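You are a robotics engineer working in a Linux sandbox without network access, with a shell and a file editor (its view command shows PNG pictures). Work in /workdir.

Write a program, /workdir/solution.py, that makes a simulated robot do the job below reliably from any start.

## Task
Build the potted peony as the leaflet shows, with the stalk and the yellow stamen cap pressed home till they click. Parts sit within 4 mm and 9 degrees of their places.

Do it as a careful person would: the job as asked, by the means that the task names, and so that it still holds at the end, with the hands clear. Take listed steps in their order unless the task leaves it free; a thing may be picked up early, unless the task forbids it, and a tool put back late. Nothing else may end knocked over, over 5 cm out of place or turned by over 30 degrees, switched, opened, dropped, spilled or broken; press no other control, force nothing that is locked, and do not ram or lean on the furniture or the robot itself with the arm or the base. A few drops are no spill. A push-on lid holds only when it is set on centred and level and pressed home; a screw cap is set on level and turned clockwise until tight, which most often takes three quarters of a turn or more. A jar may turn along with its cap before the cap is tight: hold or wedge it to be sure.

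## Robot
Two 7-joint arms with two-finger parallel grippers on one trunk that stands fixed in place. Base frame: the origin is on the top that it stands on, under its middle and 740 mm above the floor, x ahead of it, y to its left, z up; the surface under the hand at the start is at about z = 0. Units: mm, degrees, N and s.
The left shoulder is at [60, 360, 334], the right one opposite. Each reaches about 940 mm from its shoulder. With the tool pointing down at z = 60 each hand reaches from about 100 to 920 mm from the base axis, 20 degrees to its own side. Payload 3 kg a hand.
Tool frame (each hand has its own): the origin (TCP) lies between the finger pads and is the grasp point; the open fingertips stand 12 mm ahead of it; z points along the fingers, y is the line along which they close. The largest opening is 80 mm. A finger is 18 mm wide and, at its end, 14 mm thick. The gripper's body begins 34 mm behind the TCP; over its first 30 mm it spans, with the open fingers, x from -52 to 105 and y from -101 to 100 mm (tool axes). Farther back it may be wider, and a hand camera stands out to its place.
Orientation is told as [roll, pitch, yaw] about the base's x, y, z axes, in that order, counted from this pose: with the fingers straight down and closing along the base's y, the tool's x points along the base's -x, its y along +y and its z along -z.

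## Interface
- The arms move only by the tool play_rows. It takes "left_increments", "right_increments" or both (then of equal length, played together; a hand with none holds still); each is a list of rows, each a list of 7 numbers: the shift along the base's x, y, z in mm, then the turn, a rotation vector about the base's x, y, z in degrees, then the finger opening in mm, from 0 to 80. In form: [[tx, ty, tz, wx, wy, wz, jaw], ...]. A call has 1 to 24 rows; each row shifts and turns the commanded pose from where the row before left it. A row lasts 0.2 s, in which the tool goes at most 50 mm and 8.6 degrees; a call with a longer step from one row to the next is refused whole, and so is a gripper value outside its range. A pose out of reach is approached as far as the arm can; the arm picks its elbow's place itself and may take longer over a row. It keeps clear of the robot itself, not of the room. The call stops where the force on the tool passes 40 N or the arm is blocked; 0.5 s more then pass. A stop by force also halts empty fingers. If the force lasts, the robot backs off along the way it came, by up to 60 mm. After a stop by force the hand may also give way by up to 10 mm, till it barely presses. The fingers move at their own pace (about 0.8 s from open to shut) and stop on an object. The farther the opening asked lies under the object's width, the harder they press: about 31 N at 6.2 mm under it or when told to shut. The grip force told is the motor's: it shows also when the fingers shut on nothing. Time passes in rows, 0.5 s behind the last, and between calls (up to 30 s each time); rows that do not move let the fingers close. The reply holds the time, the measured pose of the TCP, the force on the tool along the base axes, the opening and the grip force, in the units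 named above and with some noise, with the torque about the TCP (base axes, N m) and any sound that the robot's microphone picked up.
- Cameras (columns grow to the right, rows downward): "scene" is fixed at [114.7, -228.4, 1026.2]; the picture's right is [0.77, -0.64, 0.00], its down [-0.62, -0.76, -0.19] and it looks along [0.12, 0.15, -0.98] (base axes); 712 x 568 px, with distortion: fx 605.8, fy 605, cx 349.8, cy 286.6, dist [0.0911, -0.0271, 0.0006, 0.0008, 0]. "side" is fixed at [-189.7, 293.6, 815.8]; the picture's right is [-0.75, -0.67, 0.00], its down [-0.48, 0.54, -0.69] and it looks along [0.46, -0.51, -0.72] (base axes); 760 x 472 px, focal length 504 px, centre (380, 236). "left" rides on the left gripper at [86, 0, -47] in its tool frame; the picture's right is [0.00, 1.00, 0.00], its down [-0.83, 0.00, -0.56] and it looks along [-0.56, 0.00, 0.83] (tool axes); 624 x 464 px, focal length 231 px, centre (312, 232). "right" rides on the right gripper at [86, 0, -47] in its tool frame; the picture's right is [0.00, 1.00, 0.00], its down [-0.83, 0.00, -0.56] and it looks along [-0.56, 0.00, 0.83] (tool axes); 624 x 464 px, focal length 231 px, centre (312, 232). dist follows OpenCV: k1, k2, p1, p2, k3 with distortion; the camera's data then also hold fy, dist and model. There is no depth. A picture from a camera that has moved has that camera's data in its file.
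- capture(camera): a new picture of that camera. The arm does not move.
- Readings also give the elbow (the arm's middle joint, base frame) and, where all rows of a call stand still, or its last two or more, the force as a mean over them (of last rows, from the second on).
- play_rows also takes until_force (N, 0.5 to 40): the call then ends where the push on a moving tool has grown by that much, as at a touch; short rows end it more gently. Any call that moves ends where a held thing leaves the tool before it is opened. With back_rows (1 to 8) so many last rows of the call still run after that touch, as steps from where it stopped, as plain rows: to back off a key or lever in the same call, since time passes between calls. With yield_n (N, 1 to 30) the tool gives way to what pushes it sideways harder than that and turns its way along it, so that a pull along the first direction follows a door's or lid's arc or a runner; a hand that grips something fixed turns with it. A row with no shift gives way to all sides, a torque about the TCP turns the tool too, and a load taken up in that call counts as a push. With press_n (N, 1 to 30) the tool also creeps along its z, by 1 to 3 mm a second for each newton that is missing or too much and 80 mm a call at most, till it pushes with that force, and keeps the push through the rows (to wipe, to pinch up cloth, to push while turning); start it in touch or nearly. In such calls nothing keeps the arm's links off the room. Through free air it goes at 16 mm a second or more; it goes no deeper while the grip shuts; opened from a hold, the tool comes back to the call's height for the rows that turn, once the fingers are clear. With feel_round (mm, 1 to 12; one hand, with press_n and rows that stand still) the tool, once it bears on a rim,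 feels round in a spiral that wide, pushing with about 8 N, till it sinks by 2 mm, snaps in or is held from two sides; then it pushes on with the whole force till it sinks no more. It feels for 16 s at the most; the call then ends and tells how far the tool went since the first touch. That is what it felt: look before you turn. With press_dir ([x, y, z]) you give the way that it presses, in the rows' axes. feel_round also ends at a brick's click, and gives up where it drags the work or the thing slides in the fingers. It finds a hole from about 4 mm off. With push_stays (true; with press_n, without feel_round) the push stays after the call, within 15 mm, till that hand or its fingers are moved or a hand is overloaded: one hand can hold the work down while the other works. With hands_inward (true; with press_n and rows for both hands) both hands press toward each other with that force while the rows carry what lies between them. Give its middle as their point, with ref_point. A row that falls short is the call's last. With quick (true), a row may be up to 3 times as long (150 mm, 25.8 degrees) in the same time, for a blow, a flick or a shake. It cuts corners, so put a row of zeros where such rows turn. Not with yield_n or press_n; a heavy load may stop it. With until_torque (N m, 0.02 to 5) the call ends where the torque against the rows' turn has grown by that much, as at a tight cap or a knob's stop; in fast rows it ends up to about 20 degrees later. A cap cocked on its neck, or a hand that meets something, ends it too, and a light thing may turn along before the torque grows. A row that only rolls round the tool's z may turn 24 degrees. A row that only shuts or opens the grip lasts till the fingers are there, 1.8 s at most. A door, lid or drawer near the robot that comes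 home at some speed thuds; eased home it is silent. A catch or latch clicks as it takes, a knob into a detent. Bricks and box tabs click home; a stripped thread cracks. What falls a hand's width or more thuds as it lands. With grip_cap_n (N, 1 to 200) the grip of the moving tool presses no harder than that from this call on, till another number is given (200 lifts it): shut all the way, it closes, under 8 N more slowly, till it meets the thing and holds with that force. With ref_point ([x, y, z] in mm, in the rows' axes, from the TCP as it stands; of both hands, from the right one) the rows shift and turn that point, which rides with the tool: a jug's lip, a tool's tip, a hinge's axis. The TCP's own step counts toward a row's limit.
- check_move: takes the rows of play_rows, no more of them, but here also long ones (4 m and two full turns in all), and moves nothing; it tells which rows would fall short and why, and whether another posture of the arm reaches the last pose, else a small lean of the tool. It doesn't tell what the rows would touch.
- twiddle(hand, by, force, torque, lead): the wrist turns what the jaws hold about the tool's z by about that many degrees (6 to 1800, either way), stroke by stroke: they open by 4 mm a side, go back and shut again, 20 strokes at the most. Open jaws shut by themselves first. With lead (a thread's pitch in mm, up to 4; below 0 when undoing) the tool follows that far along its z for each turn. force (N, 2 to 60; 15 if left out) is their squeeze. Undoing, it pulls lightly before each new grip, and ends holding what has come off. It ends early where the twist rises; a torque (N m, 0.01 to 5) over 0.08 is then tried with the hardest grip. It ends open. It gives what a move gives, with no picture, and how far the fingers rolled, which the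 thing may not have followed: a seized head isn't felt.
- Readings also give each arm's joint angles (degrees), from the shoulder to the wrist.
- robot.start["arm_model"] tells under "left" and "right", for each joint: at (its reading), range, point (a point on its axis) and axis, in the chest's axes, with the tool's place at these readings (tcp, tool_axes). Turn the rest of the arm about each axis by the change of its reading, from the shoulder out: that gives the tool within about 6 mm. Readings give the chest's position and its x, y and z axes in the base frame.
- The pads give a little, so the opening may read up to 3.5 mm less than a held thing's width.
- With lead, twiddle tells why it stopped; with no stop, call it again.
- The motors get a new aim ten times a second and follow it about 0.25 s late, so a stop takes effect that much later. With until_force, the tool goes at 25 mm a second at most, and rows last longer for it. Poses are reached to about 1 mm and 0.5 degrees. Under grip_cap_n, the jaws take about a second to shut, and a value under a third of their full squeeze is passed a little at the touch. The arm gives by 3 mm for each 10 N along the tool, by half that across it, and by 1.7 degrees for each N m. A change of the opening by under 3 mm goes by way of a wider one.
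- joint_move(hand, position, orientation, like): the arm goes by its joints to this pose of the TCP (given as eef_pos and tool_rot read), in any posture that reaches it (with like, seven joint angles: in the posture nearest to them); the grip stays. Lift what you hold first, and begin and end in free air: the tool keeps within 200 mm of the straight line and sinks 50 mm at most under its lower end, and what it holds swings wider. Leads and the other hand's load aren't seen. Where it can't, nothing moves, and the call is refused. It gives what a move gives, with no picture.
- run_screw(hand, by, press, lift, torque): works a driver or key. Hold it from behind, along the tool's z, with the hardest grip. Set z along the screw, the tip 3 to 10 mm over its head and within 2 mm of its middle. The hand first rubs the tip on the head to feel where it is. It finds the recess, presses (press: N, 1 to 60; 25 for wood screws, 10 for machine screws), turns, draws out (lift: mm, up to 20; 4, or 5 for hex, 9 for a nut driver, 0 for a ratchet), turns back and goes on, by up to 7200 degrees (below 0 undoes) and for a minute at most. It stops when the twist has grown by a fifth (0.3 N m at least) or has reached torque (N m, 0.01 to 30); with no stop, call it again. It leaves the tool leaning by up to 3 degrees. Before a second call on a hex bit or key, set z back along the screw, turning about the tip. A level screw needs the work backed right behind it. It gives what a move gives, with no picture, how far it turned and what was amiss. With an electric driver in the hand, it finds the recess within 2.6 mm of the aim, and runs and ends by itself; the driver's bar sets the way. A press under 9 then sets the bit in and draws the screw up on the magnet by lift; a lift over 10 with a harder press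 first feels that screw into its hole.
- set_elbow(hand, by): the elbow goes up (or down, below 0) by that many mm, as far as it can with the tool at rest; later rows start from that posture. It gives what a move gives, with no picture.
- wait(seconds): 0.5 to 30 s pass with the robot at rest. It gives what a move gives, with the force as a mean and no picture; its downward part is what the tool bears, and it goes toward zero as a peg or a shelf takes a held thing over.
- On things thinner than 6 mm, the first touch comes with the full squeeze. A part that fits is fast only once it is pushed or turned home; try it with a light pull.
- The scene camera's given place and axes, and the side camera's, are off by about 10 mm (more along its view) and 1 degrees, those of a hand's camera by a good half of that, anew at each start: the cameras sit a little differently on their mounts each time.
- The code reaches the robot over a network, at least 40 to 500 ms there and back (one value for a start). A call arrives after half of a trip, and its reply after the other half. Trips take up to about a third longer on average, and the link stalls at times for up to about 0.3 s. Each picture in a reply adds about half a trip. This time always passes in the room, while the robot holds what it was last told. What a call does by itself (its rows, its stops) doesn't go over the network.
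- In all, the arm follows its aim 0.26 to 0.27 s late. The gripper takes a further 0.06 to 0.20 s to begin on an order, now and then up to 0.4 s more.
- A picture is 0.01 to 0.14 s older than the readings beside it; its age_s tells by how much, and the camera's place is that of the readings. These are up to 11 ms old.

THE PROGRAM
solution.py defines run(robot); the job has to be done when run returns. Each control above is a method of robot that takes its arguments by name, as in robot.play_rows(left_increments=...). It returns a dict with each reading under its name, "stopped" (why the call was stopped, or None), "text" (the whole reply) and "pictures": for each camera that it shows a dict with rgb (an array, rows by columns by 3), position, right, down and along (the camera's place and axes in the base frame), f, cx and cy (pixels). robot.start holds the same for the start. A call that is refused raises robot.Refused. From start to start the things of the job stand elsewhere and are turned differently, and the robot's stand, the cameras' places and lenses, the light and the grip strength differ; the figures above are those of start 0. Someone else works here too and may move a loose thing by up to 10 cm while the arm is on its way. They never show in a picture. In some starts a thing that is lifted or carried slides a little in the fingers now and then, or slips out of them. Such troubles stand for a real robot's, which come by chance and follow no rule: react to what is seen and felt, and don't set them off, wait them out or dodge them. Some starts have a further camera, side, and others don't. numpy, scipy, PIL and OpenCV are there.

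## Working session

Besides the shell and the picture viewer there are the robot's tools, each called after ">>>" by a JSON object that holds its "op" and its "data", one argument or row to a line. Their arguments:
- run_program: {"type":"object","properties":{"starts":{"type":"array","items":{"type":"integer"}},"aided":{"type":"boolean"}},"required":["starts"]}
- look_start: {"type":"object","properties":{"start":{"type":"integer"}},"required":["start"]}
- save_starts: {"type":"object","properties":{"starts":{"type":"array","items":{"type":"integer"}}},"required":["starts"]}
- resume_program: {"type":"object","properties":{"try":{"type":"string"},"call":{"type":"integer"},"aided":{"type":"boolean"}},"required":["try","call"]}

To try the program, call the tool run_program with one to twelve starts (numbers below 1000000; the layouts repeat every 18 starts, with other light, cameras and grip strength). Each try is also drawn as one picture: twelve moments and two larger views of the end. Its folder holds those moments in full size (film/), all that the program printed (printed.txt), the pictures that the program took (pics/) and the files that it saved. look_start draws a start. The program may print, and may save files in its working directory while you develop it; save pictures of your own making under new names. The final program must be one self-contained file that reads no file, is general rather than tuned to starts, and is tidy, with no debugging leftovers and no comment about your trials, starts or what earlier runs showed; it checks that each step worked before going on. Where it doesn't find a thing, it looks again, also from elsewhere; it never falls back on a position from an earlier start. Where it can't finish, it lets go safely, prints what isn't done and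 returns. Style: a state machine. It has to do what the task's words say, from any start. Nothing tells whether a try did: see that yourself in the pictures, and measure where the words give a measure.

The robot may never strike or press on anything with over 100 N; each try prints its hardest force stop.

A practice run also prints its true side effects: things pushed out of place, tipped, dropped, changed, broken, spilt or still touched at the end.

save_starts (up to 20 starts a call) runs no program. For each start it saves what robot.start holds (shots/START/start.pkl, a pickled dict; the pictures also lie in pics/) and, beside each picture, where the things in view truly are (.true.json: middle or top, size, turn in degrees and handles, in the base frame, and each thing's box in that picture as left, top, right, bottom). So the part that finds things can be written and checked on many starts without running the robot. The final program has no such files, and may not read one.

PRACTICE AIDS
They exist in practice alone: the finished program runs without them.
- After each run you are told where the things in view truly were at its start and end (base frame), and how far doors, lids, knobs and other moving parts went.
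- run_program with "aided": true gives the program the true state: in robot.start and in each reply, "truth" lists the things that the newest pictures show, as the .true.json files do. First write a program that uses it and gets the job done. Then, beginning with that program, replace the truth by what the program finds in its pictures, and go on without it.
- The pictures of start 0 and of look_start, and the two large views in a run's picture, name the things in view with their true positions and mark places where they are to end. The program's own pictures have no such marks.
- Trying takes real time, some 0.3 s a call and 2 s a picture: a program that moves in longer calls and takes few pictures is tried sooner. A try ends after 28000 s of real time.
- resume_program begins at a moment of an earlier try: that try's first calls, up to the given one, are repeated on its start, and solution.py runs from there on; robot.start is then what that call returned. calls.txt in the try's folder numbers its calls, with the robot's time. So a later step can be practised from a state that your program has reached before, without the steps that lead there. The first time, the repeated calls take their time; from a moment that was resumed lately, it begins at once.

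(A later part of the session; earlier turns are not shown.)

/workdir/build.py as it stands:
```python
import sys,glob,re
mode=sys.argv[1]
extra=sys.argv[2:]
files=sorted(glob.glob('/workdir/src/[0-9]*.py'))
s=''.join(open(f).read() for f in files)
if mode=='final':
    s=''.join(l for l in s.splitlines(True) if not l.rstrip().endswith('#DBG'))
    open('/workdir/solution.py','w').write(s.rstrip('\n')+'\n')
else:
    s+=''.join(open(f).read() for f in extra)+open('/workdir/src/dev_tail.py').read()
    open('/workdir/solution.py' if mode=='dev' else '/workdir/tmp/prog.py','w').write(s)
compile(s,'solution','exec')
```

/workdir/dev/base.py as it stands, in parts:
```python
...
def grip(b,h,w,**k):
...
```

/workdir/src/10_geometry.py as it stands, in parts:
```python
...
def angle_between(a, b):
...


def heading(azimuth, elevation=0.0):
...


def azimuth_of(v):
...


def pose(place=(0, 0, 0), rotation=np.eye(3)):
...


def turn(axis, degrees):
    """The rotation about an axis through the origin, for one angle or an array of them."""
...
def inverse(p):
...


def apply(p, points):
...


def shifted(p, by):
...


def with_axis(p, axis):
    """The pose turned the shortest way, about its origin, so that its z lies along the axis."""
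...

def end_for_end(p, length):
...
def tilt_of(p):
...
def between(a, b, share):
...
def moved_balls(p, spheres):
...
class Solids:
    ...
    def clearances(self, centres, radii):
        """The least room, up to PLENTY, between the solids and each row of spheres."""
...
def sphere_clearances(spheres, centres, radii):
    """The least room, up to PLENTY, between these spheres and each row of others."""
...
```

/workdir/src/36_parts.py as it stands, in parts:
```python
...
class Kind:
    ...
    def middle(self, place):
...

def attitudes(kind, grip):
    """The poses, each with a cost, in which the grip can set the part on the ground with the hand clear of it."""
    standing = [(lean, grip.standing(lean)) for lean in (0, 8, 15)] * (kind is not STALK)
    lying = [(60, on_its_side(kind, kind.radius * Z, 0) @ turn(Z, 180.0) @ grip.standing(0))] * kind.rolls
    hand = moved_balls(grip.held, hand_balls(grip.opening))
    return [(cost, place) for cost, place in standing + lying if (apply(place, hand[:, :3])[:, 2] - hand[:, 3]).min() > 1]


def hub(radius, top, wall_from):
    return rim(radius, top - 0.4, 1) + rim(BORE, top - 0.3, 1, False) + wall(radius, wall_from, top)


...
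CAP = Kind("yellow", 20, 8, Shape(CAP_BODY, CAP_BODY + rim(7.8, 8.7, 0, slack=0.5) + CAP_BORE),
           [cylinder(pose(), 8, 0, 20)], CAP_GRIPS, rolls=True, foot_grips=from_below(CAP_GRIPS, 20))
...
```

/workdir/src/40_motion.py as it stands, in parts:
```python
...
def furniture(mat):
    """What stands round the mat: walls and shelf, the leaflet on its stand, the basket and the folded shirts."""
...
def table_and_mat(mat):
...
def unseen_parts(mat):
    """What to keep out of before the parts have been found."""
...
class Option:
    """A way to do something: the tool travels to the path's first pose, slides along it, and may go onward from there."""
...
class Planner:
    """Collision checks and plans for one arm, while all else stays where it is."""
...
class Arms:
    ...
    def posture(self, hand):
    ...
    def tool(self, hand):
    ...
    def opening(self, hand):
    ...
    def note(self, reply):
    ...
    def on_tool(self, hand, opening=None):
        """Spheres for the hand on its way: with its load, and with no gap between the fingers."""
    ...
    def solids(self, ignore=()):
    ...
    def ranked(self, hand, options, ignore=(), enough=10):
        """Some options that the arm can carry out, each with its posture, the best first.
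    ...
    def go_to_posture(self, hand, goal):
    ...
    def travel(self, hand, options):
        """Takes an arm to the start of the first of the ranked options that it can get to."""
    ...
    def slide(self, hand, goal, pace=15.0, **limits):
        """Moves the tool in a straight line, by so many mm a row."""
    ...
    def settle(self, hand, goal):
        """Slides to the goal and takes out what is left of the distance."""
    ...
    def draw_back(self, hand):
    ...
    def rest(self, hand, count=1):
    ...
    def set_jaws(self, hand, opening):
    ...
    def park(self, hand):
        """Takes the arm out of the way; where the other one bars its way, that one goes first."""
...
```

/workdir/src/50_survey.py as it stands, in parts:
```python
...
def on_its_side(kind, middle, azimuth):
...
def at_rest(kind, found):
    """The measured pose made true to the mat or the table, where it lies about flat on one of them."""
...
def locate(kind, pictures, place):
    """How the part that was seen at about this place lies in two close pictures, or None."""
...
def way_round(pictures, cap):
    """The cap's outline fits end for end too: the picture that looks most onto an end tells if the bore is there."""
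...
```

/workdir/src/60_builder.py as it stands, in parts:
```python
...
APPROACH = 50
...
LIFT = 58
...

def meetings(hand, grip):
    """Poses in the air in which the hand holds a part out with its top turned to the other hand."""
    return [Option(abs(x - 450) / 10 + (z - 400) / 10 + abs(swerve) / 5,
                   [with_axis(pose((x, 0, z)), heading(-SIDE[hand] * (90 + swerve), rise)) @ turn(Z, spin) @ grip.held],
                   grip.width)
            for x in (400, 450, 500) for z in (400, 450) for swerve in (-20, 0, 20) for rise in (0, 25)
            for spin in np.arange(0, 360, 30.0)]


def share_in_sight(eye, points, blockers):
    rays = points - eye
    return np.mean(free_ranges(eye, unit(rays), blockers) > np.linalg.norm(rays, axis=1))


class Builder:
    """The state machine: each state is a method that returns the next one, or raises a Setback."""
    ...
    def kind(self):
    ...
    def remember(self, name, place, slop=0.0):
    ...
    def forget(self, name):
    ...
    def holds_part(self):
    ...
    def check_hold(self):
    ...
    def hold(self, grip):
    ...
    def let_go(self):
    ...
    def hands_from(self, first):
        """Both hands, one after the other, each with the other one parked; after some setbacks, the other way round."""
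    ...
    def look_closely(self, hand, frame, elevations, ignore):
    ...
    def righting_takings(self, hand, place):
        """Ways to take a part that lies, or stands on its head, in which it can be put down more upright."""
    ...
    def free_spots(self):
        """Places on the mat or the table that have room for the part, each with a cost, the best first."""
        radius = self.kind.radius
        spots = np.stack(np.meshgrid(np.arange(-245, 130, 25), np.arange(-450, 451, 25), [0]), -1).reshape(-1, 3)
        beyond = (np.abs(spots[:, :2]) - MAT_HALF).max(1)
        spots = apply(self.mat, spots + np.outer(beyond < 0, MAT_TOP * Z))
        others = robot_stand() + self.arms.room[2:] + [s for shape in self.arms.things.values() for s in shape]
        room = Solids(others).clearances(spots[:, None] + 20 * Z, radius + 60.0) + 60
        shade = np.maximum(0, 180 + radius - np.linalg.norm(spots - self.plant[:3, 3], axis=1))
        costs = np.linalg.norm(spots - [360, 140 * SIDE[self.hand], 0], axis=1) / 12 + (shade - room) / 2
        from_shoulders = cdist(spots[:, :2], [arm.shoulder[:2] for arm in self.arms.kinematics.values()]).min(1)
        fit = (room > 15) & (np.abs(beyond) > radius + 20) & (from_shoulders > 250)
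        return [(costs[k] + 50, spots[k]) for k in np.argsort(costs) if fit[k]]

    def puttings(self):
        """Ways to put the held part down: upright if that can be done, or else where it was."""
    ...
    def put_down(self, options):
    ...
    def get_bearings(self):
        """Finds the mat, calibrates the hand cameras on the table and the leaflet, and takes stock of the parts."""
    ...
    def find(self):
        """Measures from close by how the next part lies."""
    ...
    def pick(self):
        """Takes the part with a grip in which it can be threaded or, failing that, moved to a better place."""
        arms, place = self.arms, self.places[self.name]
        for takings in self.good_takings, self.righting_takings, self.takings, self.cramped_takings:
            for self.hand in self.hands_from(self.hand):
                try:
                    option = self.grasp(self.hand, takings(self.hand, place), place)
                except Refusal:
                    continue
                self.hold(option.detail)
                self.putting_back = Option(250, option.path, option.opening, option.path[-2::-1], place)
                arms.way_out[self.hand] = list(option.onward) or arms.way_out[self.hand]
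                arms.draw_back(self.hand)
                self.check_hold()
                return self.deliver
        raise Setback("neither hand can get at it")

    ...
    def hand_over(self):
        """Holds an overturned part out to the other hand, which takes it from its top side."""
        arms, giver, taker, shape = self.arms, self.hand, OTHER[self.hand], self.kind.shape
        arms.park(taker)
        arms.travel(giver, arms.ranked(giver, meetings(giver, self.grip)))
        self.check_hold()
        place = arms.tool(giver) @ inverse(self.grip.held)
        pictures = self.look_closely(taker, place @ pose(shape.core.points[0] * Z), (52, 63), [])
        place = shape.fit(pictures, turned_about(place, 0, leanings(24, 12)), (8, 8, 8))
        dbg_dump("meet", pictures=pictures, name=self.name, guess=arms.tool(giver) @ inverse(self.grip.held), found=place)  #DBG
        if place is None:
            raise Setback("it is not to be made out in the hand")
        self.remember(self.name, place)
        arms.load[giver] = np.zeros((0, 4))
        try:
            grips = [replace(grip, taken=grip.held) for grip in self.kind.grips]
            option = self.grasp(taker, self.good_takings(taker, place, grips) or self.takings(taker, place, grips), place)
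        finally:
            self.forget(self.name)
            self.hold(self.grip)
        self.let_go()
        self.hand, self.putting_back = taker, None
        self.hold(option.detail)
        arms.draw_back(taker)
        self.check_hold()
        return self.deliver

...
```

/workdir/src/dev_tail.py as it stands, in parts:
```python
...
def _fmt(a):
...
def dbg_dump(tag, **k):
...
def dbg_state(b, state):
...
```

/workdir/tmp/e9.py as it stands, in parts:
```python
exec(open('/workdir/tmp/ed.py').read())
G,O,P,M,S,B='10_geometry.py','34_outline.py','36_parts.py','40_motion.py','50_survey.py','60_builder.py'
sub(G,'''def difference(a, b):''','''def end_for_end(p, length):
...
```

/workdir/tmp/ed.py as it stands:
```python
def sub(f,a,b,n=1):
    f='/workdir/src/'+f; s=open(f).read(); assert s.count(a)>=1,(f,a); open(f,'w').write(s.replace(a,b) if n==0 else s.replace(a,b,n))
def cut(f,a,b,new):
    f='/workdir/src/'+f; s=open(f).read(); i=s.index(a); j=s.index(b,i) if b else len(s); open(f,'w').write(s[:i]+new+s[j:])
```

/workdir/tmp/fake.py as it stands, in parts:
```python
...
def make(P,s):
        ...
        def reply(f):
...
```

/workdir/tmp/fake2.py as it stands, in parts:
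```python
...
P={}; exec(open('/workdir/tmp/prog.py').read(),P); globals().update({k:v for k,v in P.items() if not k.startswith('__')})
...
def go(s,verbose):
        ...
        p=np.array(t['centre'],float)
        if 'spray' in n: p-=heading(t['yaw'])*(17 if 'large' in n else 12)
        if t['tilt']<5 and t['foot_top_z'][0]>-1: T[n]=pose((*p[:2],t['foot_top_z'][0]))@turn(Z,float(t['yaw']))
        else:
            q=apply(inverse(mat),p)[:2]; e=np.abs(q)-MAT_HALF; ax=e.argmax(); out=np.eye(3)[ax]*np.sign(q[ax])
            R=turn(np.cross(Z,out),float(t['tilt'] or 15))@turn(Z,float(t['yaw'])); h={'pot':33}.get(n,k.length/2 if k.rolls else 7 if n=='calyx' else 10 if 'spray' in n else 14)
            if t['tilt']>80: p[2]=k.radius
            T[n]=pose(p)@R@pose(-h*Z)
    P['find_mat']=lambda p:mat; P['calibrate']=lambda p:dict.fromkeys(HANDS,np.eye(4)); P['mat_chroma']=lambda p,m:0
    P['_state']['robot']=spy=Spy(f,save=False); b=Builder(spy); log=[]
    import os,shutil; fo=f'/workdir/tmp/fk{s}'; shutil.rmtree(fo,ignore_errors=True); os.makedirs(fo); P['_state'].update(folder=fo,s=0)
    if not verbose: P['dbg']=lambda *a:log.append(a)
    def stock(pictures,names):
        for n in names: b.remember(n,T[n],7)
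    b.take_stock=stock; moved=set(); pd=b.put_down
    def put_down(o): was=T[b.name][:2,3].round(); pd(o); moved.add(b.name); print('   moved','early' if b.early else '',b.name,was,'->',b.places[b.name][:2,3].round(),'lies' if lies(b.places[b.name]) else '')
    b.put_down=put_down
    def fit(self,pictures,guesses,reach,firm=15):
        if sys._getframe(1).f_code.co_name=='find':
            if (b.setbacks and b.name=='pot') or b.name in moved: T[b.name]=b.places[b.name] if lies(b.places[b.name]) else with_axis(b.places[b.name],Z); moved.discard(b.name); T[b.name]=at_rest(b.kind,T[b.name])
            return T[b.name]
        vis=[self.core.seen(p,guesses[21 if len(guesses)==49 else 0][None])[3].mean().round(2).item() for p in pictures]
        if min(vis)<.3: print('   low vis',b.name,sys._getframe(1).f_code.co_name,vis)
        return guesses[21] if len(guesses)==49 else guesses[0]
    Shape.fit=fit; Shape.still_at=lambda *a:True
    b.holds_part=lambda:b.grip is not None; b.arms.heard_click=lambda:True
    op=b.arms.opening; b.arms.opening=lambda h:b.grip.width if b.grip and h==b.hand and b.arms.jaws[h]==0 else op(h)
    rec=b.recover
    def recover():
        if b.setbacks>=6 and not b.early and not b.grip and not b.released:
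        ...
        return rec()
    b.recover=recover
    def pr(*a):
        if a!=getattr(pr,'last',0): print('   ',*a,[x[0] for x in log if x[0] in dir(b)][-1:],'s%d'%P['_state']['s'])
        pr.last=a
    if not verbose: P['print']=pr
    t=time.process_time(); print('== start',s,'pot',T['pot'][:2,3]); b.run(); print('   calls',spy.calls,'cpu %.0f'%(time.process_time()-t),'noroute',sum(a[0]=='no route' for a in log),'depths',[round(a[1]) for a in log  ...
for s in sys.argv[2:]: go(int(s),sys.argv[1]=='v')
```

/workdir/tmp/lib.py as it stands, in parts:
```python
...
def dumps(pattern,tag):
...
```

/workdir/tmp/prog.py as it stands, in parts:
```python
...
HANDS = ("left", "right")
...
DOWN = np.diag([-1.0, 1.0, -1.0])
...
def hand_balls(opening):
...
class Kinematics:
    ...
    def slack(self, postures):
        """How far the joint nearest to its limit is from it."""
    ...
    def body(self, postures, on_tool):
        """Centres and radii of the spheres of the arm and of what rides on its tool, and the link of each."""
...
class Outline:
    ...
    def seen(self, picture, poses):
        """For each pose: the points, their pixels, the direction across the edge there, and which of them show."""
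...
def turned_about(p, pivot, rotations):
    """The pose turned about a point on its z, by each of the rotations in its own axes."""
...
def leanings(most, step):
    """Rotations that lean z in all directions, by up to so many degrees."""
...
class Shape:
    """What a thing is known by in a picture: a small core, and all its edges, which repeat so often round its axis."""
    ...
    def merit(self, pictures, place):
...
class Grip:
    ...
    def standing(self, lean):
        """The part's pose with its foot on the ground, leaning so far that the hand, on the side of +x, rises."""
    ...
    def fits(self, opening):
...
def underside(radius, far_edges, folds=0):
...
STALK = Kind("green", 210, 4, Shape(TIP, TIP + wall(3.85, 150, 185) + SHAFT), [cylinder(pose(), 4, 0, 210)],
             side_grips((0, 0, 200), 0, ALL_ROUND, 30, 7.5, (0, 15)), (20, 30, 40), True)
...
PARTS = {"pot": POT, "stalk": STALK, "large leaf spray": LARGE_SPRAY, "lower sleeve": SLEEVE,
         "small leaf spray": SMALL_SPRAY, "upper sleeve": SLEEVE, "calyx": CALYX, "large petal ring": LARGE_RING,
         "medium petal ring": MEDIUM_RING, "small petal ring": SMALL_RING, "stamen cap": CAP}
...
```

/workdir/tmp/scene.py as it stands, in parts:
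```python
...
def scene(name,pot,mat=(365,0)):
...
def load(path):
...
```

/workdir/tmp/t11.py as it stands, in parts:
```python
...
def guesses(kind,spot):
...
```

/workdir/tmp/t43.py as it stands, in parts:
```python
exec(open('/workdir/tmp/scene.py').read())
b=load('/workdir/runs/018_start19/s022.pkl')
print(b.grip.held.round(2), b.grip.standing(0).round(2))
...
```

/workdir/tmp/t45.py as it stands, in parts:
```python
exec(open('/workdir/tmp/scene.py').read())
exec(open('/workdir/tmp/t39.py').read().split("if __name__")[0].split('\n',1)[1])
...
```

```bash
cd /workdir; cat > tmp/e10.py <<'E'
exec(open('/workdir/tmp/ed.py').read())
B='60_builder.py'
cut(B,'def meetings(','def share_in_sight','''def meetings(hand, grip):
    """Ways for the hand to hold a part out in the air, with its top turned to the other hand."""
    options = []
    for x, z, swerve, rise, spin in itertools.product((400, 450, 500), (400, 450), (-20, 0, 20), (0, 25), range(0, 360, 30)):
        place = with_axis(pose((x, 0, z)), heading(-SIDE[hand] * (90 + swerve), rise)) @ turn(Z, float(spin))
        cost = abs(x - 450) / 10 + (z - 400) / 10 + abs(swerve) / 5
        options.append(Option(cost, [place @ grip.held @ pose(-APPROACH * Z), place @ grip.held], grip.opening))
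    return options


''')
sub(B,'''        arms.travel(giver, arms.ranked(giver, meetings(giver, self.grip)))
''','''        *arms.way_out[giver], held_out = arms.travel(giver, arms.ranked(giver, meetings(giver, self.grip))).path
        arms.slide(giver, held_out)
''')
sub(B,'''        self.hold(option.detail)
        arms.draw_back(taker)
''','''        self.hold(option.detail)
        arms.draw_back(giver)
        arms.draw_back(taker)
''')
sub(B,'''        arms, place = self.arms, self.places[self.name]
        for takings in self.good_takings, self.righting_takings, self.takings, self.cramped_takings:
            for self.hand in self.hands_from(self.hand):''','''        arms, place, nearest = self.arms, self.places[self.name], self.hand
        for takings in self.good_takings, self.righting_takings, self.takings, self.cramped_takings:
            for self.hand in self.hands_from(nearest):''')
E
python3 tmp/e10.py; cat > src/dev_probe.py <<'E'


def probe_self(robot, seed, seconds):
    b = Builder(robot); arms = b.arms; rnd = np.random.default_rng(seed)
    st = np.array([t for t in robot.truth if t["name"] == "leaflet"][0]["centre"]) - [260, 0, 0]
    mat = pose((st[0], st[1], 0))
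    arms.room = table_and_mat(mat) + furniture(mat) + unseen_parts(mat)
    for hand in HANDS: arms.park(hand)
    for hand in HANDS:
        arm, t0 = arms.kinematics[hand], robot.time
        arms.park(OTHER[hand])
        def selfgap(qs):
            c, r, l = arm.body(qs, arms.on_tool(hand)); near, far = l <= 2, l >= 5
            return (np.linalg.norm(c[:, near, None] - c[:, None, far], axis=-1) - r[near, None] - r[far]).min((1, 2))
        def worldgap(qs):
            pl = Planner(arms, hand); c, r, l = arm.body(qs, arms.on_tool(hand)); m = l >= 2
            return np.minimum(pl.solids.clearances(c[:, m], r[m] + 10), sphere_clearances(pl.other_arm, c[:, m], r[m]))
        while robot.time < t0 + seconds:
            now = arms.posture(hand)
            q = now + rnd.normal(size=7) * [15, 15, 25, 0, 60, 50, 60]
            q[1] = rnd.uniform(-35, 25); q[2] = np.clip(q[2], -60, 60)
            if rnd.random() < .6: q[5] = rnd.uniform(-30, 60)
            qs = np.tile(q, (26, 1)); qs[:, 3] = np.arange(120, 172, 2.)
            if arm.slack(qs).min() < 3.5: continue
            g = selfgap(qs)
            if g[0] < 75 or g.min() > 25: continue
            qs = qs[max(0, np.argmax(g < 75) - 1):]; g = selfgap(qs)
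            qs = qs[:np.argmax(g < 3)] if (g < 3).any() else qs
            if len(qs) < 2 or worldgap(qs).min() < 20: continue
            try:
                arms.travel(hand, [Option(0, [], posture=qs[0])])
                arms.trail[hand] = arms.trail[hand][-3:]
                lo, hi = 0, len(qs)
                while hi - lo > 1:
                    k = (lo + hi) // 2
                    try: arms.go_to_posture(hand, qs[k]); lo = k
                    except Refusal: hi = k
                dbg("edge", hand, qs[lo].round(), selfgap(qs[[lo, min(hi, len(qs) - 1)]]), hi == len(qs))
                if lo: arms.go_to_posture(hand, qs[0])
            except Setback as e:
                dbg("setback", e)


def probe_flip(robot, names):
    b = Builder(robot); arms = b.arms
    b.get_bearings(); b.find(); b.todo.pop(0)
    def steps(state, until):
        for _ in range(14):
            if state is None or state.__name__ in until: return state
            try:
                dbg_state(b, state); state = state()
            except Setback as e:
                print(b.name, e); state = b.recover
    for name in names:
      try:
        b.early = [name]; b.setbacks = 0; b.stays_in_reach = lambda p: False; kind = b.kind
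        if steps(b.find, ["deliver", "finish", "next_part"]).__name__ != "deliver": continue
        giver, taker = b.hand, OTHER[b.hand]; arms.park(taker)
        opts = meetings(giver, replace(b.grip, held=end_for_end(pose(), 0) @ b.grip.held))
        *arms.way_out[giver], out = arms.travel(giver, arms.ranked(giver, opts)).path
        arms.slide(giver, out); b.check_hold()
        place = arms.tool(giver) @ inverse(b.grip.held)
        pics = b.look_closely(taker, end_for_end(place, 0), (52, 63), [])
        found = kind.underside.fit(pics, turned_about(place, 0, leanings(24, 12)), (12, 12, 12))
        found = place if found is None else found
        pics += b.look_closely(taker, end_for_end(found, 0), (5, 12, 20), [])
        dbg_dump("under", pictures=pics, name=name, guess=place, found=found)
        place = found; b.hold(replace(b.grip, held=inverse(place) @ arms.tool(giver)))
        b.remember(name, place); arms.load[giver] = np.zeros((0, 4))
        opts = b.takings(taker, place, kind.foot_grips)
        arms.set_jaws(taker, opts[0].opening); option = arms.travel(taker, opts)
        far, near, taken = option.path
        arms.settle(taker, near); arms.settle(taker, between(near, taken, .7))
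        arms.slide(taker, taken @ pose(5 * Z), 1, until_force=1.5); arms.rest(taker, 3)
        depth = lambda: (inverse(place) @ arms.tool(taker))[2, 3] + FINGERTIP
        dbg("touch depth", depth(), arms.reply[taker + "_force"], azimuth_of((inverse(place) @ taken)[:3, 1]))
        arms.slide(taker, arms.tool(taker) @ pose(-.7 * Z), 1)
        arms.set_jaws(taker, 0); arms.rest(taker, 2)
        dbg("shut on foot", arms.opening(taker), depth(), arms.reply[taker + "_force"])
        b.forget(name)
        if option.detail.fits(arms.opening(taker)):
            b.let_go(); arms.draw_back(giver); b.hand = taker; b.hold(option.detail); b.putting_back = None
            arms.slide(taker, far); dbg("holds", arms.opening(taker)); arms.park(giver)
            places = [(c, pose(s + kind.height * Z) @ turn(Z, float(a)) @ turn(X, 180.)) for c, s in b.free_spots()[:20] for a in range(0, 360, 60)]
            opts = [Option(c, [shifted(p @ b.grip.held, h * Z) for h in (LIFT, 10, -2)], b.grip.opening, [shifted(p @ b.grip.held, LIFT * Z)], p) for c, p in places]
            b.put_down(arms.ranked(b.hand, opts))
        else:
            arms.set_jaws(taker, 40); arms.slide(taker, far); b.hold(b.grip); arms.draw_back(giver); arms.park(taker)
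            places = [(c + h / 3 - t / 3, pose(s + h * Z) @ turn(Z, float(a)) @ b.grip.standing(-t)) for c, s in b.free_spots()[:10] for a in range(0, 360, 30) for h in (70, 100, 130) for t in (-120, -135, -150, 120, 135, 150)]
            places += [(c + h / 3, pose(s + h * Z) @ turn(Z, float(a)) @ turn(Y, float(t)) @ turn(Z, -azimuth_of(b.grip.held[:3, 3]))) for c, s in b.free_spots()[:10] for a in range(0, 360, 30) for h in (70, 100, 130) for t in (-125, -140)]
            o = arms.travel(giver, arms.ranked(giver, [Option(c, [p @ b.grip.held], detail=p) for c, p in places]))
            b.let_go(); arms.set_jaws(giver, 80); arms.rest(giver, 3); b.remember(name, pose((*o.detail[:2, 3], 8)), 15)
        dbg("now overturned")
        b.setbacks = 8
        steps(b.find, ["next_part", "finish"])
        if b.grip: b.put_down(b.puttings())
      except Setback as e:
        print("probe", name, e)
        if b.grip and not b.holds_part(): b.let_go()
        if b.grip: return


def run(robot):
    x = round([t for t in robot.truth if t["name"] == "leaflet"][0]["centre"][0])
    mode = MODES[min(MODES, key=lambda k: abs(k - x))]
    if isinstance(mode, int): probe_self(robot, mode, 330)
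    else: probe_flip(robot, mode)
E
python3 - <<'E'
import pickle,json,glob
for s in range(18):
    tr=[]
    for g in glob.glob(f'/workdir/shots/{s}/pics/*.true.json'):
        t=json.load(open(g)); tr+=t if isinstance(t,list) else t['things']
    d={t['name']:t['centre'] for t in tr}
    print(s,d['leaflet'],[(n[:8],d[n][:2]) for n in d if 'ring' in n or 'calyx' in n or 'small leaf' in n or 'pot' in n and 'weigh' in n])
E
```

```text
0 [575.0, -50.0, 133.0] [('weighted', [264.0, -161.0]), ('small le', [242.0, 156.0]), ('calyx', [252.0, 51.0]), ('large pe', [296.0, -317.0]), ('medium p', [112.0, -34.0]), ('small pe', [81.0, -156.0])]
1 [575.0, 50.0, 133.0] [('weighted', [254.0, 36.0]), ('small le', [165.0, 265.0]), ('calyx', [158.0, 148.0]), ('large pe', [385.0, -90.0]), ('medium p', [210.0, -182.0]), ('small pe', [96.0, 10.0])]
2 [625.0, 0.0, 133.0] [('weighted', [345.0, 0.0]), ('small le', [287.0, 134.0]), ('calyx', [459.0, 57.0]), ('large pe', [435.0, -140.0]), ('medium p', [204.0, -270.0]), ('small pe', [152.0, -104.0])]
3 [625.0, 100.0, 133.0] [('weighted', [311.0, 105.0]), ('small le', [145.0, 196.0]), ('calyx', [323.0, 303.0]), ('large pe', [435.0, -40.0]), ('medium p', [373.0, -171.0]), ('small pe', [251.0, -130.0])]
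4 [575.0, 50.0, 133.0] [('weighted', [314.0, 43.0]), ('small le', [60.0, 201.0]), ('calyx', [188.0, 138.0]), ('large pe', [345.0, -155.0]), ('medium p', [207.0, -163.0]), ('small pe', [176.0, 21.0])]
5 [628.0, 10.0, 133.0] [('weighted', [446.0, -9.0]), ('small le', [211.0, 237.0]), ('calyx', [288.0, 38.0]), ('large pe', [435.0, -140.0]), ('medium p', [287.0, -193.0]), ('small pe', [225.0, -63.0])]
6 [625.0, 100.0, 133.0] [('weighted', [448.0, 93.0]), ('small le', [290.0, 337.0]), ('calyx', [172.0, 242.0]), ('large pe', [435.0, -40.0]), ('medium p', [170.0, -210.0]), ('small pe', [248.0, 84.0])]
7 [625.0, 0.0, 133.0] [('weighted', [213.0, -67.0]), ('small le', [258.0, 280.0]), ('calyx', [434.0, 2.0]), ('large pe', [435.0, -140.0]), ('medium p', [272.0, -276.0]), ('small pe', [149.0, 180.0])]
8 [632.0, -38.0, 133.0] [('weighted', [377.0, -30.0]), ('small le', [139.0, 96.0]), ('calyx', [291.0, 80.0]), ('large pe', [435.0, -190.0]), ('medium p', [300.0, -226.0]), ('small pe', [184.0, -23.0])]
9 [625.0, 0.0, 133.0] [('weighted', [345.0, 0.0]), ('small le', [260.0, 256.0]), ('calyx', [250.0, -29.0]), ('large pe', [435.0, -140.0]), ('medium p', [219.0, -327.0]), ('small pe', [161.0, -10.0])]
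10 [625.0, 0.0, 133.0] [('weighted', [196.0, 7.0]), ('small le', [217.0, 178.0]), ('calyx', [154.0, -141.0]), ('large pe', [430.0, -158.0]), ('medium p', [249.0, -318.0]), ('small pe', [319.0, -141.0])]
11 [625.0, 0.0, 133.0] [('weighted', [329.0, -6.0]), ('small le', [255.0, 244.0]), ('calyx', [209.0, -73.0]), ('large pe', [461.0, -144.0]), ('medium p', [231.0, -200.0]), ('small pe', [162.0, 8.0])]
12 [626.0, -91.0, 133.0] [('weighted', [265.0, -97.0]), ('small le', [168.0, 172.0]), ('calyx', [293.0, 136.0]), ('large pe', [377.0, -251.0]), ('medium p', [186.0, -341.0]), ('small pe', [208.0, -233.0])]
13 [625.0, -100.0, 133.0] [('weighted', [433.0, -122.0]), ('small le', [296.0, 77.0]), ('calyx', [155.0, -151.0]), ('large pe', [151.0, -31.0]), ('medium p', [379.0, -263.0]), ('small pe', [402.0, -360.0])]
14 [625.0, -50.0, 133.0] [('weighted', [294.0, 33.0]), ('small le', [139.0, 110.0]), ('calyx', [483.0, -37.0]), ('large pe', [435.0, -190.0]), ('medium p', [275.0, -396.0]), ('small pe', [242.0, -214.0])]
15 [625.0, 0.0, 133.0] [('weighted', [297.0, -67.0]), ('small le', [248.0, 279.0]), ('calyx', [279.0, 139.0]), ('large pe', [435.0, -140.0]), ('medium p', [274.0, -194.0]), ('small pe', [233.0, -325.0])]
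16 [575.0, 0.0, 133.0] [('weighted', [377.0, -3.0]), ('small le', [249.0, 188.0]), ('calyx', [87.0, 48.0]), ('large pe', [397.0, -128.0]), ('medium p', [246.0, -134.0]), ('small pe', [193.0, 3.0])]
17 [625.0, 0.0, 133.0] [('weighted', [345.0, 0.0]), ('small le', [462.0, 43.0]), ('calyx', [248.0, 78.0]), ('large pe', [435.0, -140.0]), ('medium p', [298.0, -185.0]), ('small pe', [155.0, 8.0])]
```

```bash
cd /workdir; echo '

MODES = {728: ["large petal ring", "medium petal ring"], 252: ["small leaf spray", "calyx"], 625: ["small petal ring", "large leaf spray"], 1625: 1, -375: 2, 125: 3, 1075: 4}' >> src/dev_probe.py
sed -i 's/    x = round(\[t for t in robot.truth if t\["name"\] == "leaflet"\]\[0\]\["centre"\]\[0\])/    x = np.dot([t for t in robot.truth if t["name"] == "leaflet"][0]["centre"], [1, 10, 0])/' src/dev_probe.py
python3 - <<'E'
s=open('/workdir/tmp/fake2.py').read()
i=s.index("    def fit(self,"); j=s.index("    Shape.fit=fit")
s=s[:i]+'''    def locate(kind,pictures,place):
        if (b.setbacks and b.name=='pot') or b.name in moved: T[b.name]=b.places[b.name] if tilt_of(b.places[b.name])>60 else with_axis(b.places[b.name],Z); moved.discard(b.name); T[b.name]=at_rest(b.kind,T[b.name])
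        return T[b.name]
    P['locate']=locate; P['way_round']=lambda p,c:c; P['refine']=lambda o,p,g,f:g
    def fit(self,pictures,guesses,reach,firm=15):
        vis=[self.core.seen(p,guesses[21 if len(guesses)==49 else 0][None])[3].mean().round(2).item() for p in pictures]
        if min(vis)<.3: print('   low vis',b.name,sys._getframe(1).f_code.co_name,vis)
        return guesses[21] if len(guesses)==49 else guesses[0]
'''+s[j:]
s=s.replace("b.holds_part=lambda:b.grip is not None; b.arms.heard_click=lambda:True","Grip.fits=lambda *a:True; nt=b.arms.note\n    def note(r): r['heard']='snap'; return nt(r)\n    b.arms.note=note")
s=s.replace("    P['find_mat']=","""    import os
    for n in filter(None,os.environ.get('OVER','').split(',')):
        k=PARTS[n]; T[n]=on_its_side(k,(mat[0,3]-120,mat[1,3]+40,12),100) if k is STALK else pose((*T[n][:2,3],(T[n][2,3]>4)*8+k.height-1),DOWN)
    P['find_mat']=""",1)
s=s.replace("b.take_stock=stock;","b.take_stock=stock; b.__dict__.update(getattr(go,'patch',{}));")
s=s.replace("t=time.process_time(); print('== start'","go.b=b; t=time.process_time(); print('== start'")
open('/workdir/tmp/fake2.py','w').write(s)
E
python3 build.py lib; export OMP_NUM_THREADS=1; (OVER="small leaf spray,calyx,medium petal ring,stamen cap" timeout 560 python3 tmp/fake2.py q 17 2>&1 | tail -30 > tmp/o1.txt &  OVER="large leaf spray,small petal ring,large petal ring" timeout 560 python3 tmp/fake2.py q 5 2>&1 | tail -30 > tmp/o2.txt; wait); cat tmp/o1.txt tmp/o2.txt | cut -c1-220
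```

```text
== start 17 pot [345.   0.]
   moved early small leaf spray [451.  47.] -> [ 120. -100.] 
   moved early calyx [248.  78.] -> [270. 175.] 
   moved  stamen cap [ 440. -233.] -> [ 440. -233.] 
   moved  stamen cap [ 440. -233.] -> [ 440. -233.] 
   moved  stamen cap [ 440. -233.] -> [ 440. -233.] 
   moved  stamen cap [ 440. -233.] -> [ 440. -233.] 
   moved  stamen cap [ 440. -233.] -> [ 440. -233.] 
   moved  stamen cap [ 440. -233.] -> [ 440. -233.] 
   moved  stamen cap [ 440. -233.] -> [ 440. -233.] 
   moved  stamen cap [ 440. -233.] -> [ 440. -233.] 
   moved  stamen cap [ 440. -233.] -> [ 440. -233.] 
   moved  stamen cap [ 440. -233.] -> [ 440. -233.] 
    Not done: stamen cap ['finish'] s156
   calls 886 cpu 123 noroute 0 depths [29, 35, 13, 35, 13, 35, 25, 13, 18] lean [0, 90, 0, 90, 0, 0, 12, 0, 0, 0, 31, 0, 47, 0, 0, 0, 0, 0, 0, 0, 0, 0, 0, 0]
== start 5 pot [446.  -9.]
   moved early large petal ring [ 435. -140.] -> [123. 110.] 
    The peony is built. ['finish'] s125
   calls 680 cpu 101 noroute 0 depths [29, 35, 13, 35, 13, 35, 35, 25, 18, 7] lean [0, 42, 0, 0, 90, 0, 0, 12, 0, 31, 26, 0, 90, 0]
```

```bash
cd /workdir; cat > tmp/e11.py <<'E'
exec(open('/workdir/tmp/ed.py').read())
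B,P='60_builder.py','36_parts.py'
cut(P,'def attitudes(','def hub(','''def attitudes(kind, grip):
    """The poses, each with a cost, in which the grip can set the part down with the hand clear of the ground."""
    standing = [(lean, grip.standing(lean)) for lean in (0, 8, 15)] * (kind is not STALK)
    lying = [(60 + 3 * drop, on_its_side(kind, (kind.radius + drop) * Z, 0) @ turn(Z, 180.0) @ grip.standing(0))
             for drop in (0, 8)] * kind.rolls
    hand = moved_balls(grip.held, hand_balls(grip.opening))
    return [(cost, place) for cost, place in standing + lying if (apply(place, hand[:, :3])[:, 2] - hand[:, 3]).min() > 1]


''')
sub(B,"& (from_shoulders > 250)","& (from_shoulders > 250) & (spots[:, 0] > 170)")
E
python3 tmp/e11.py; python3 build.py lib; export OMP_NUM_THREADS=1
cat > tmp/t51.py <<'E'
exec(open('/workdir/tmp/scene.py').read())
import pickle
b=scene('stamen cap',(345,0,8)); b.remember('stamen cap',pose((440,-233,28),DOWN))
for h in HANDS: print(h,[round(angle_between(o.path[-1][:3,2],-Z)) for o in b.righting_takings(h,b.places[b.name])])
d=pickle.load(open('/workdir/runs/018_start19/s022.pkl','rb'))
b=load('/workdir/runs/018_start19/s022.pkl'); b.putting_back=None; t=time.time(); b.arms.park('left'); o=b.puttings(); print(len(o),[(x.detail[:3,3].round(),round(x.cost)) for x in o[:5]],time.time()-t, [(round(c),s) for c,s in b.free_spots()[:8]])
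E
python3 tmp/t51.py 2>&1 | tail -8 | cut -c1-600
cat > tmp/t52.py <<'E'
exec(open('/workdir/tmp/lib.py').read())
dbg_fit=lambda *a:None
for d in dumps('01[78]_*','find'):
    k=PARTS[d['name']]; pics=d['pictures']
    if k is CAP and d['found'] is not None:
        w=way_round(pics,d['found']); print(d['run'],d['file'],'cap',d['found'][:3,2].round(1),w[:3,2].round(1))
    if not k.underside: continue
    t=time.time(); u=k.underside.fit(pics,pose((*k.middle(d['guess'])[:2],k.height+3),DOWN)@leanings(24,12),(15,15,9))
    f=d['found']
    print(d['run'][2:],d['file'],d['name'][:9],f is not None and round(k.shape.merit(pics,f)),u is not None and round(k.underside.merit(pics,u)),'' if u is None else _fmt(u),'%.1f'%(time.time()-t))
E
python3 tmp/t52.py 2>&1 | awk '{print}' | cut -c1-120 | grep -v "False [0-9.]*$" | head -90
```

```text
left []
right []
state move_aside ['small petal ring'] right setbacks 0
24 [(array([270., 200.,   8.]), 101), (array([295., 200.,   8.]), 106), (array([295., 200.,   8.]), 107), (array([270., 200.,   9.]), 108), (array([295., 200.,   9.]), 108)] 2.0132691860198975 [(81, array([ 270., -100.,    8.])), (83, array([295., 200.,   8.])), (85, array([270., 200.,   8.])), (87, array([395.,  25.,   8.])), (91, array([245., -75.,   8.])), (93, array([270., -75.,   8.])), (93, array([220., -75.,   8.])), (96, array([270., 175.,   8.]))]
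7_start17 d006 large lea 226 53 [429.6 194.9  22.8] z[-0.069 -0.262 -0.963] 8.8
7_start17 d012 small lea 181 69 [451.   46.   23.6] z[ 0.115  0.011 -0.993] 7.5
7_start17 d020 calyx 169 70 [248.9  79.8  21.6] z[ 0.09   0.047 -0.995] 5.3
7_start17 d021 calyx 176 75 [249.1  79.8  21.3] z[ 0.078  0.062 -0.995] 5.6
7_start17 d022 calyx 173 74 [248.8  79.8  21.6] z[ 0.102  0.023 -0.994] 5.1
7_start17 d025 large pet 83 False  2.0
7_start17 d028 medium pe 146 False  2.0
7_start17 d031 small pet 145 False  1.7
[ c]   bore [7.89] [21] 0.90
017_start17 d034 cap [-0. -0.  1.] [-0. -0.  1.]
7_start2 d006 large lea 237 60 [429.7 195.1  23.7] z[ 0.295 -0.044 -0.955] 7.5
7_start2 d012 small lea 208 82 [297.8 129.8  23.4] z[ 0.065  0.057 -0.996] 6.3
7_start2 d018 calyx 165 31 [458.1  55.1  21. ] z[ 0.14  -0.102 -0.985] 4.5
7_start2 d019 calyx 172 38 [457.7  55.4  21.8] z[ 0.163 -0.111 -0.98 ] 4.6
7_start2 d020 calyx 178 44 [458.   55.4  21.8] z[ 0.151 -0.101 -0.983] 4.4
7_start2 d021 calyx 187 36 [457.9  55.1  21.3] z[-0.136  0.011 -0.991] 4.2
7_start2 d022 calyx 179 24 [458.1  54.9  21.8] z[-0.157  0.071 -0.985] 4.4
7_start2 d023 calyx 194 59 [457.7  54.9  20.9] z[ 0.012  0.063 -0.998] 5.1
7_start2 d024 calyx 185 57 [458.   54.8  21.4] z[ 0.184 -0.07  -0.98 ] 4.3
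7_start2 d025 calyx 170 54 [458.   54.9  20.9] z[ 0.203 -0.11  -0.973] 4.8
7_start2 d026 calyx 190 59 [458.   55.2  21.3] z[ 0.158 -0.118 -0.98 ] 4.7
7_start2 d027 calyx 157 33 [458.2  54.7  20.8] z[ 0.14  -0.005 -0.99 ] 5.6
7_start2 d028 calyx 193 43 [457.9  55.2  21.7] z[ 0.189 -0.19  -0.963] 5.4
7_start7 d007 large lea False False  8.9
7_start7 d008 large lea 213 46 [384.8 107.   23.4] z[-0.236  0.16  -0.959] 8.4
7_start7 d014 small lea 196 75 [257.3 292.8  16.9] z[ 0.169 -0.065 -0.983] 7.6
7_start7 d020 calyx 162 44 [434.    0.   21.8] z[ 0.197 -0.081 -0.977] 4.8
7_start7 d023 large pet 95 False  2.1
7_start7 d026 medium pe 153 83 [ 273.  -276.    24.1] z[ 0.046 -0.042 -0.998] 1.7
7_start7 d029 small pet 183 False  2.3
[ c]   bore [2.87] [21] 0.89
017_start7 d032 cap [-0.  0.  1.] [-0.  0.  1.]
7_start9 d006 large lea 222 51 [429.7 195.3  23.8] z[ 0.082 -0.129 -0.988] 8.3
7_start9 d007 large lea False False  8.1
7_start9 d009 large lea 223 57 [389.1 106.6  23.6] z[ 0.053  0.017 -0.998] 8.1
7_start9 d015 small lea 192 75 [271.  252.1  23.5] z[ 0.189  0.017 -0.982] 6.6
7_start9 d023 calyx 159 25 [247.9 -29.5  22.7] z[ 0.004 -0.214 -0.977] 4.8
7_start9 d024 calyx 152 13 [247.8 -29.5  22.2] z[ 0.09  -0.111 -0.99 ] 4.5
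7_start9 d025 calyx 157 40 [247.8 -29.6  21.7] z[ 0.082  0.039 -0.996] 4.8
7_start9 d026 calyx 185 46 [248.  -29.7  21.8] z[ 0.073 -0.129 -0.989] 4.0
7_start9 d027 calyx 180 44 [248. -30.  22.] z[ 0.159 -0.134 -0.978] 3.7
7_start9 d028 calyx 180 57 [248.  -29.8  21.3] z[ 0.057 -0.06  -0.997] 3.1
7_start9 d029 calyx 152 12 [247.8 -29.6  22.8] z[ 0.028 -0.248 -0.968] 4.2
7_start9 d030 calyx 186 45 [248.3 -29.7  23.3] z[-0.121 -0.149 -0.981] 4.2
7_start9 d031 calyx 159 55 [247.9 -29.9  22. ] z[ 0.054 -0.089 -0.995] 3.9
7_start9 d032 calyx 185 56 [248.1 -29.9  21.5] z[ 0.06  -0.058 -0.997] 4.3
7_start9 d033 calyx 183 46 [247.8 -29.9  21.6] z[ 0.067 -0.167 -0.984] 3.8
8_start18 d007 large lea 229 67 [380.1 145.1  24.3] z[-0.033 -0.032 -0.999] 5.2
8_start18 d013 small lea 186 86 [242.2 167.9  23.6] z[ 0.092  0.017 -0.996] 4.1
8_start18 d015 small lea False False  4.2
8_start18 d017 small lea 188 90 [311.1 128.9  24.1] z[ 0.228 -0.107 -0.968] 4.8
8_start18 d023 calyx 199 80 [252.9  49.5  21.5] z[ 0.086  0.033 -0.996] 3.6
8_start18 d026 large pet 119 73 [ 295.4 -316.8   23.3] z[-0.007  0.061 -0.998] 1.4
8_start18 d029 medium pe 147 False  1.1
8_start18 d032 small pet 171 False  1.1
8_start18 d033 small pet 183 False  1.4
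8_start18 d034 small pet 176 False  1.6
[ c]   bore [6.15] [21] -0.38
018_start18 d038 cap [ 1. -0. -0.] [-1.  0.  0.]
[ c]   bore [-2.58] [21] 0.47
018_start18 d039 cap [-0.5  0.9  0. ] [-0.5  0.9 -0. ]
[ c]   bore [0.] [0] -0.13
018_start18 d040 cap [ 0.5 -0.9 -0. ] [-0.5  0.9  0. ]
[ c]   bore [22.91] [21] 0.90
018_start18 d041 cap [-0.  0.  1.] [ 0. -0. -1.]
[ c]   bore [22.96] [21] 0.90
018_start18 d043 cap [-0.  0.  1.] [ 0. -0. -1.]
8_start19 d004 small pet 168 False  1.0
[ c]   bore [-2.42] [21] 0.91
018_start22 d003 cap [-0.  0.  1.] [-0.  0.  1.]
8_start22 d007 large lea 239 63 [379.8 245.2  23.9] z[ 0.094  0.006 -0.996] 3.9
8_start22 d013 small lea 154 56 [ 64.6 212.1  15.5] z[ 0.076 -0.059 -0.995] 3.9
8_start22 d019 calyx 189 57 [185.8 139.2  21.9] z[ 0.13   0.077 -0.988] 2.8
8_start22 d022 large pet 104 False  1.3
8_start22 d025 medium pe 164 71 [ 207.8 -162.4   23.6] z[ 0.132 -0.185 -0.974] 1.1
8_start22 d028 small pet 180 56 [175.   21.1  23.6] z[ 0.036 -0.028 -0.999] 1.4
[ c]   bore [8.14] [21] 0.90
018_start22 d031 cap [-0.  0.  1.] [-0.  0.  1.]
8_start24 d007 large lea 229 68 [429.6 295.6  23.7] z[ 0.135 -0.073 -0.988] 4.5
8_start24 d013 small lea 189 83 [277.5 334.9  23.7] z[-0.008  0.215 -0.977] 4.4
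8_start24 d019 calyx 182 80 [172.  244.4  13.9] z[ 0.108  0.092 -0.99 ] 2.8
8_start24 d023 large pet 112 40 [434.9 -39.9  23.9] z[-0.084  0.273 -0.958] 1.1
8_start24 d026 medium pe 126 False  1.2
8_start24 d030 small pet 183 94 [246.9  83.7  24. ] z[ 0.022 -0.016 -1.   ] 1.2
[ c]   bore [0.45] [21] 0.91
018_start24 d033 cap [-0. -0.  1.] [-0. -0.  1.]
[ c]   bore [-3.61] [21] 0.89
018_start24 d034 cap [-0.  0.  1.] [-0.  0.  1.]
8_start28 d007 large lea 230 49 [460.9 143.3  23.2] z[ 0.186  0.114 -0.976] 7.2
8_start28 d013 small lea 191 78 [225.2 182.2  23.6] z[ 0.269  0.107 -0.957] 5.8
```

```bash
cd /workdir; sed -i 's/for drop in (0, 8)\] \* kind.rolls/for drop in (0, 10)] * kind.rolls/' src/36_parts.py; python3 build.py lib; OMP_NUM_THREADS=1 python3 tmp/t51.py 2>&1 | head -2 | cut -c1-300
cat > tmp/t53.py <<'E'
import sys,pickle,numpy as np
sys.path.insert(0,'/workdir/tmp')
from fake import make
P={}; exec(open('/workdir/tmp/prog.py').read(),P)
f=make(P,3); spy=P['Spy'](f,save=False); P['_state']['robot']=spy
import time; t=time.time(); P['probe_self'](spy,1,40); print(time.time()-t)
E
python3 build.py lib src/dev_probe.py; OMP_NUM_THREADS=1 python3 tmp/t53.py | tail -12 | cut -c1-200
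python3 - <<'E'
s=open('/workdir/tmp/fake2.py').read()
s=s.replace("b.run(); print","(P.update(Builder=lambda r:b,dbg_dump=lambda *a,**k:0), P['probe_flip'](spy,['large petal ring','calyx']));print").replace("Grip.fits=lambda *a:True","Grip.fits=lambda g,o:not(g.by_the_foot and b.name=='large petal ring')")
open('/workdir/tmp/fake3.py','w').write(s)
E
OMP_NUM_THREADS=1 timeout 400 python3 tmp/fake3.py q 5 2>&1 | tail -12 | cut -c1-200
```

```text
left []
right [35, 35]
[30 c30] edge left [ 44.  13. -15. 162.   2. 172.  54.] [4.08 4.08] True
[36 c36] edge left [ 46. -19. -37. 168. -89.  -4.  91.] [9.39 9.39] True
[41 c41] edge left [ 33. -25. -33. 170. -73.   5.  68.] [22.5 22.5] True
[46 c46] edge left [ 42. -31. -30. 170. -96.  58.  95.] [4.92 4.92] True
[53 c53] edge right [ 14. -27.   6. 156.  34. 164. -74.] [11.86 11.86] True
[58 c58] edge right [  17.  -21.   -1.  160.    8.  122. -122.] [4.41 4.41] True
[63 c63] edge right [-13.  -3.  18. 158.  44. 137.  -1.] [9.67 9.67] True
[70 c70] edge right [ -4. -19.  60. 170. -26. -28.  13.] [15.21 15.21] True
[75 c75] edge right [ 11. -32.  46. 168. -48.  10.  27.] [6.32 6.32] True
[81 c81] edge right [   9.   -9.   60.  170. -130.   68.  -26.] [19.32 19.32] True
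[86 c86] edge right [  16.  -22.   60.  170. -133.  110.   -7.] [23.62 23.62] True
1.5334773063659668
== start 5 pot [446.  -9.]
   moved early large petal ring [ 435. -140.] -> [298. 160.] 
Traceback (most recent call last):
  File "/workdir/tmp/fake3.py", line 65, in <module>
    for s in sys.argv[2:]: go(int(s),sys.argv[1]=='v')
                           ~~^^^^^^^^^^^^^^^^^^^^^^^^^
  File "/workdir/tmp/fake3.py", line 64, in go
    go.b=b; t=time.process_time(); print('== start',s,'pot',T['pot'][:2,3]); (P.update(Builder=lambda r:b,dbg_dump=lambda *a,**k:0), P['probe_flip'](spy,['large petal ring','calyx']));print('   calls'
                                                                                                                                     ~~~~~~~~~~~~~~~^^^^^^^^^^^^^^^^^^^^^^^^^^^^^^^^^^
  File "<string>", line 2213, in probe_flip
IndexError: list index out of range
```

```bash
cd /workdir; sed -n 2213p tmp/prog.py; cat > tmp/t54.py <<'E'
exec(open('/workdir/tmp/scene.py').read())
import glob
b=load(sorted(glob.glob('/workdir/tmp/fk5/s*.pkl'))[-1]); print(b.grip)
E
sed -i 's/        opts = b.takings(taker, place, kind.foot_grips)/        opts = b.takings(taker, place, kind.foot_grips)\n        if not opts:\n            arms.park(taker); pl = Planner(arms, taker); dbg("no foot grip", pl.hand_gaps([place @ g.taken for g in kind.foot_grips], hand_balls(kind.foot_grips[0].opening), Solids([cylinder(pose(), 1, 0, 1)])))\n            b.forget(name); b.hold(b.grip); arms.draw_back(giver); b.put_down(b.puttings()); continue/' src/dev_probe.py;  python3 build.py lib src/dev_probe.py; OMP_NUM_THREADS=1 timeout 400 python3 tmp/fake3.py v 5 2>&1 | grep -A3 "no foot" | cut -c1-300
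```

```text
        arms.set_jaws(taker, opts[0].opening); option = arms.travel(taker, opts)
[159 c196] no foot grip [-3.53 -3.53 -5.29 -5.29 -5.95 -5.95 -5.18 -5.18 -5.31 -5.31 -5.91 -5.91 -5.53 -5.53 -3.86 -3.86 -2.1  -2.1  -0.01 -0.01  0.44  0.44 -1.71 -1.71]
   moved early calyx [288.  38.] -> [173.  85.] 
   calls 203 cpu 20 noroute 0 depths [] lean []
```

```bash
cd /workdir; sed -i 's/        opts = b.takings(taker, place, kind.foot_grips)/        arms.spheres = lambda hand, loaded=True: Arms.spheres(arms, hand, False) - [0, 0, 0, 3]\n        opts = b.takings(taker, place, kind.foot_grips)/; s/^        far, near, taken = option.path$/        far, near, taken = option.path; del arms.spheres/' src/dev_probe.py;  python3 build.py lib src/dev_probe.py; OMP_NUM_THREADS=1 timeout 400 python3 tmp/fake3.py v 5 2>&1 | grep -v "fit\|drift" | tail -32 | cut -c1-150; python3 build.py dev src/dev_probe.py
```

```text
[106 c135]   options 0 left
[106 c135]   options 0 right
[114 c144]   shut 0.00 11 [-0.08  0.08  0.03] 31.00
[116 c146] deliver ['large petal ring'] left s5 cpu 15
[116 c146] move_aside ['large petal ring'] left s6 cpu 15
   moved early large petal ring [ 435. -140.] -> [298. 160.] 
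[123 c153] find ['calyx'] left s7 cpu 18
[128 c160] pick ['calyx'] left s8 cpu 18
[128 c160]   options 0 left
[130 c162]   options 0 right
[130 c162]   options 0 left
[130 c162]   options 0 right
[137 c170]   shut 0.00 45 [-0.1   0.17 -0.05] 0.00
[159 c196] touch depth 10.50 [0, 0, 0] 120.00
[162 c199] shut on foot 0.00 9.80 [0, 0, 0]
[165 c202] holds 16.10
   moved early calyx [288.  38.] -> [ 398. -215.] 
[173 c210] now overturned
[173 c210] find ['calyx'] right s9 cpu 24
[179 c218] pick ['calyx'] right s10 cpu 25
[179 c218]   options 0 right
[182 c221]   options 0 left
[182 c221]   options 0 right
[182 c221]   options 0 left
[191 c231]   shut 0.00 16.10 [-0.33 -0.49 -0.23] 0.00
[193 c233] deliver ['calyx'] right s11 cpu 26
[193 c233] hand_over ['calyx'] right s12 cpu 26
[208 c251]   shut 0.00 45 [-0.21 -0.05  0.02] 90.00
[212 c255] deliver ['calyx'] left s13 cpu 30
[212 c255] move_aside ['calyx'] left s14 cpu 30
   moved early calyx [ 398. -215.] -> [173.  60.] 
   calls 264 cpu 29 noroute 0 depths [] lean []
```

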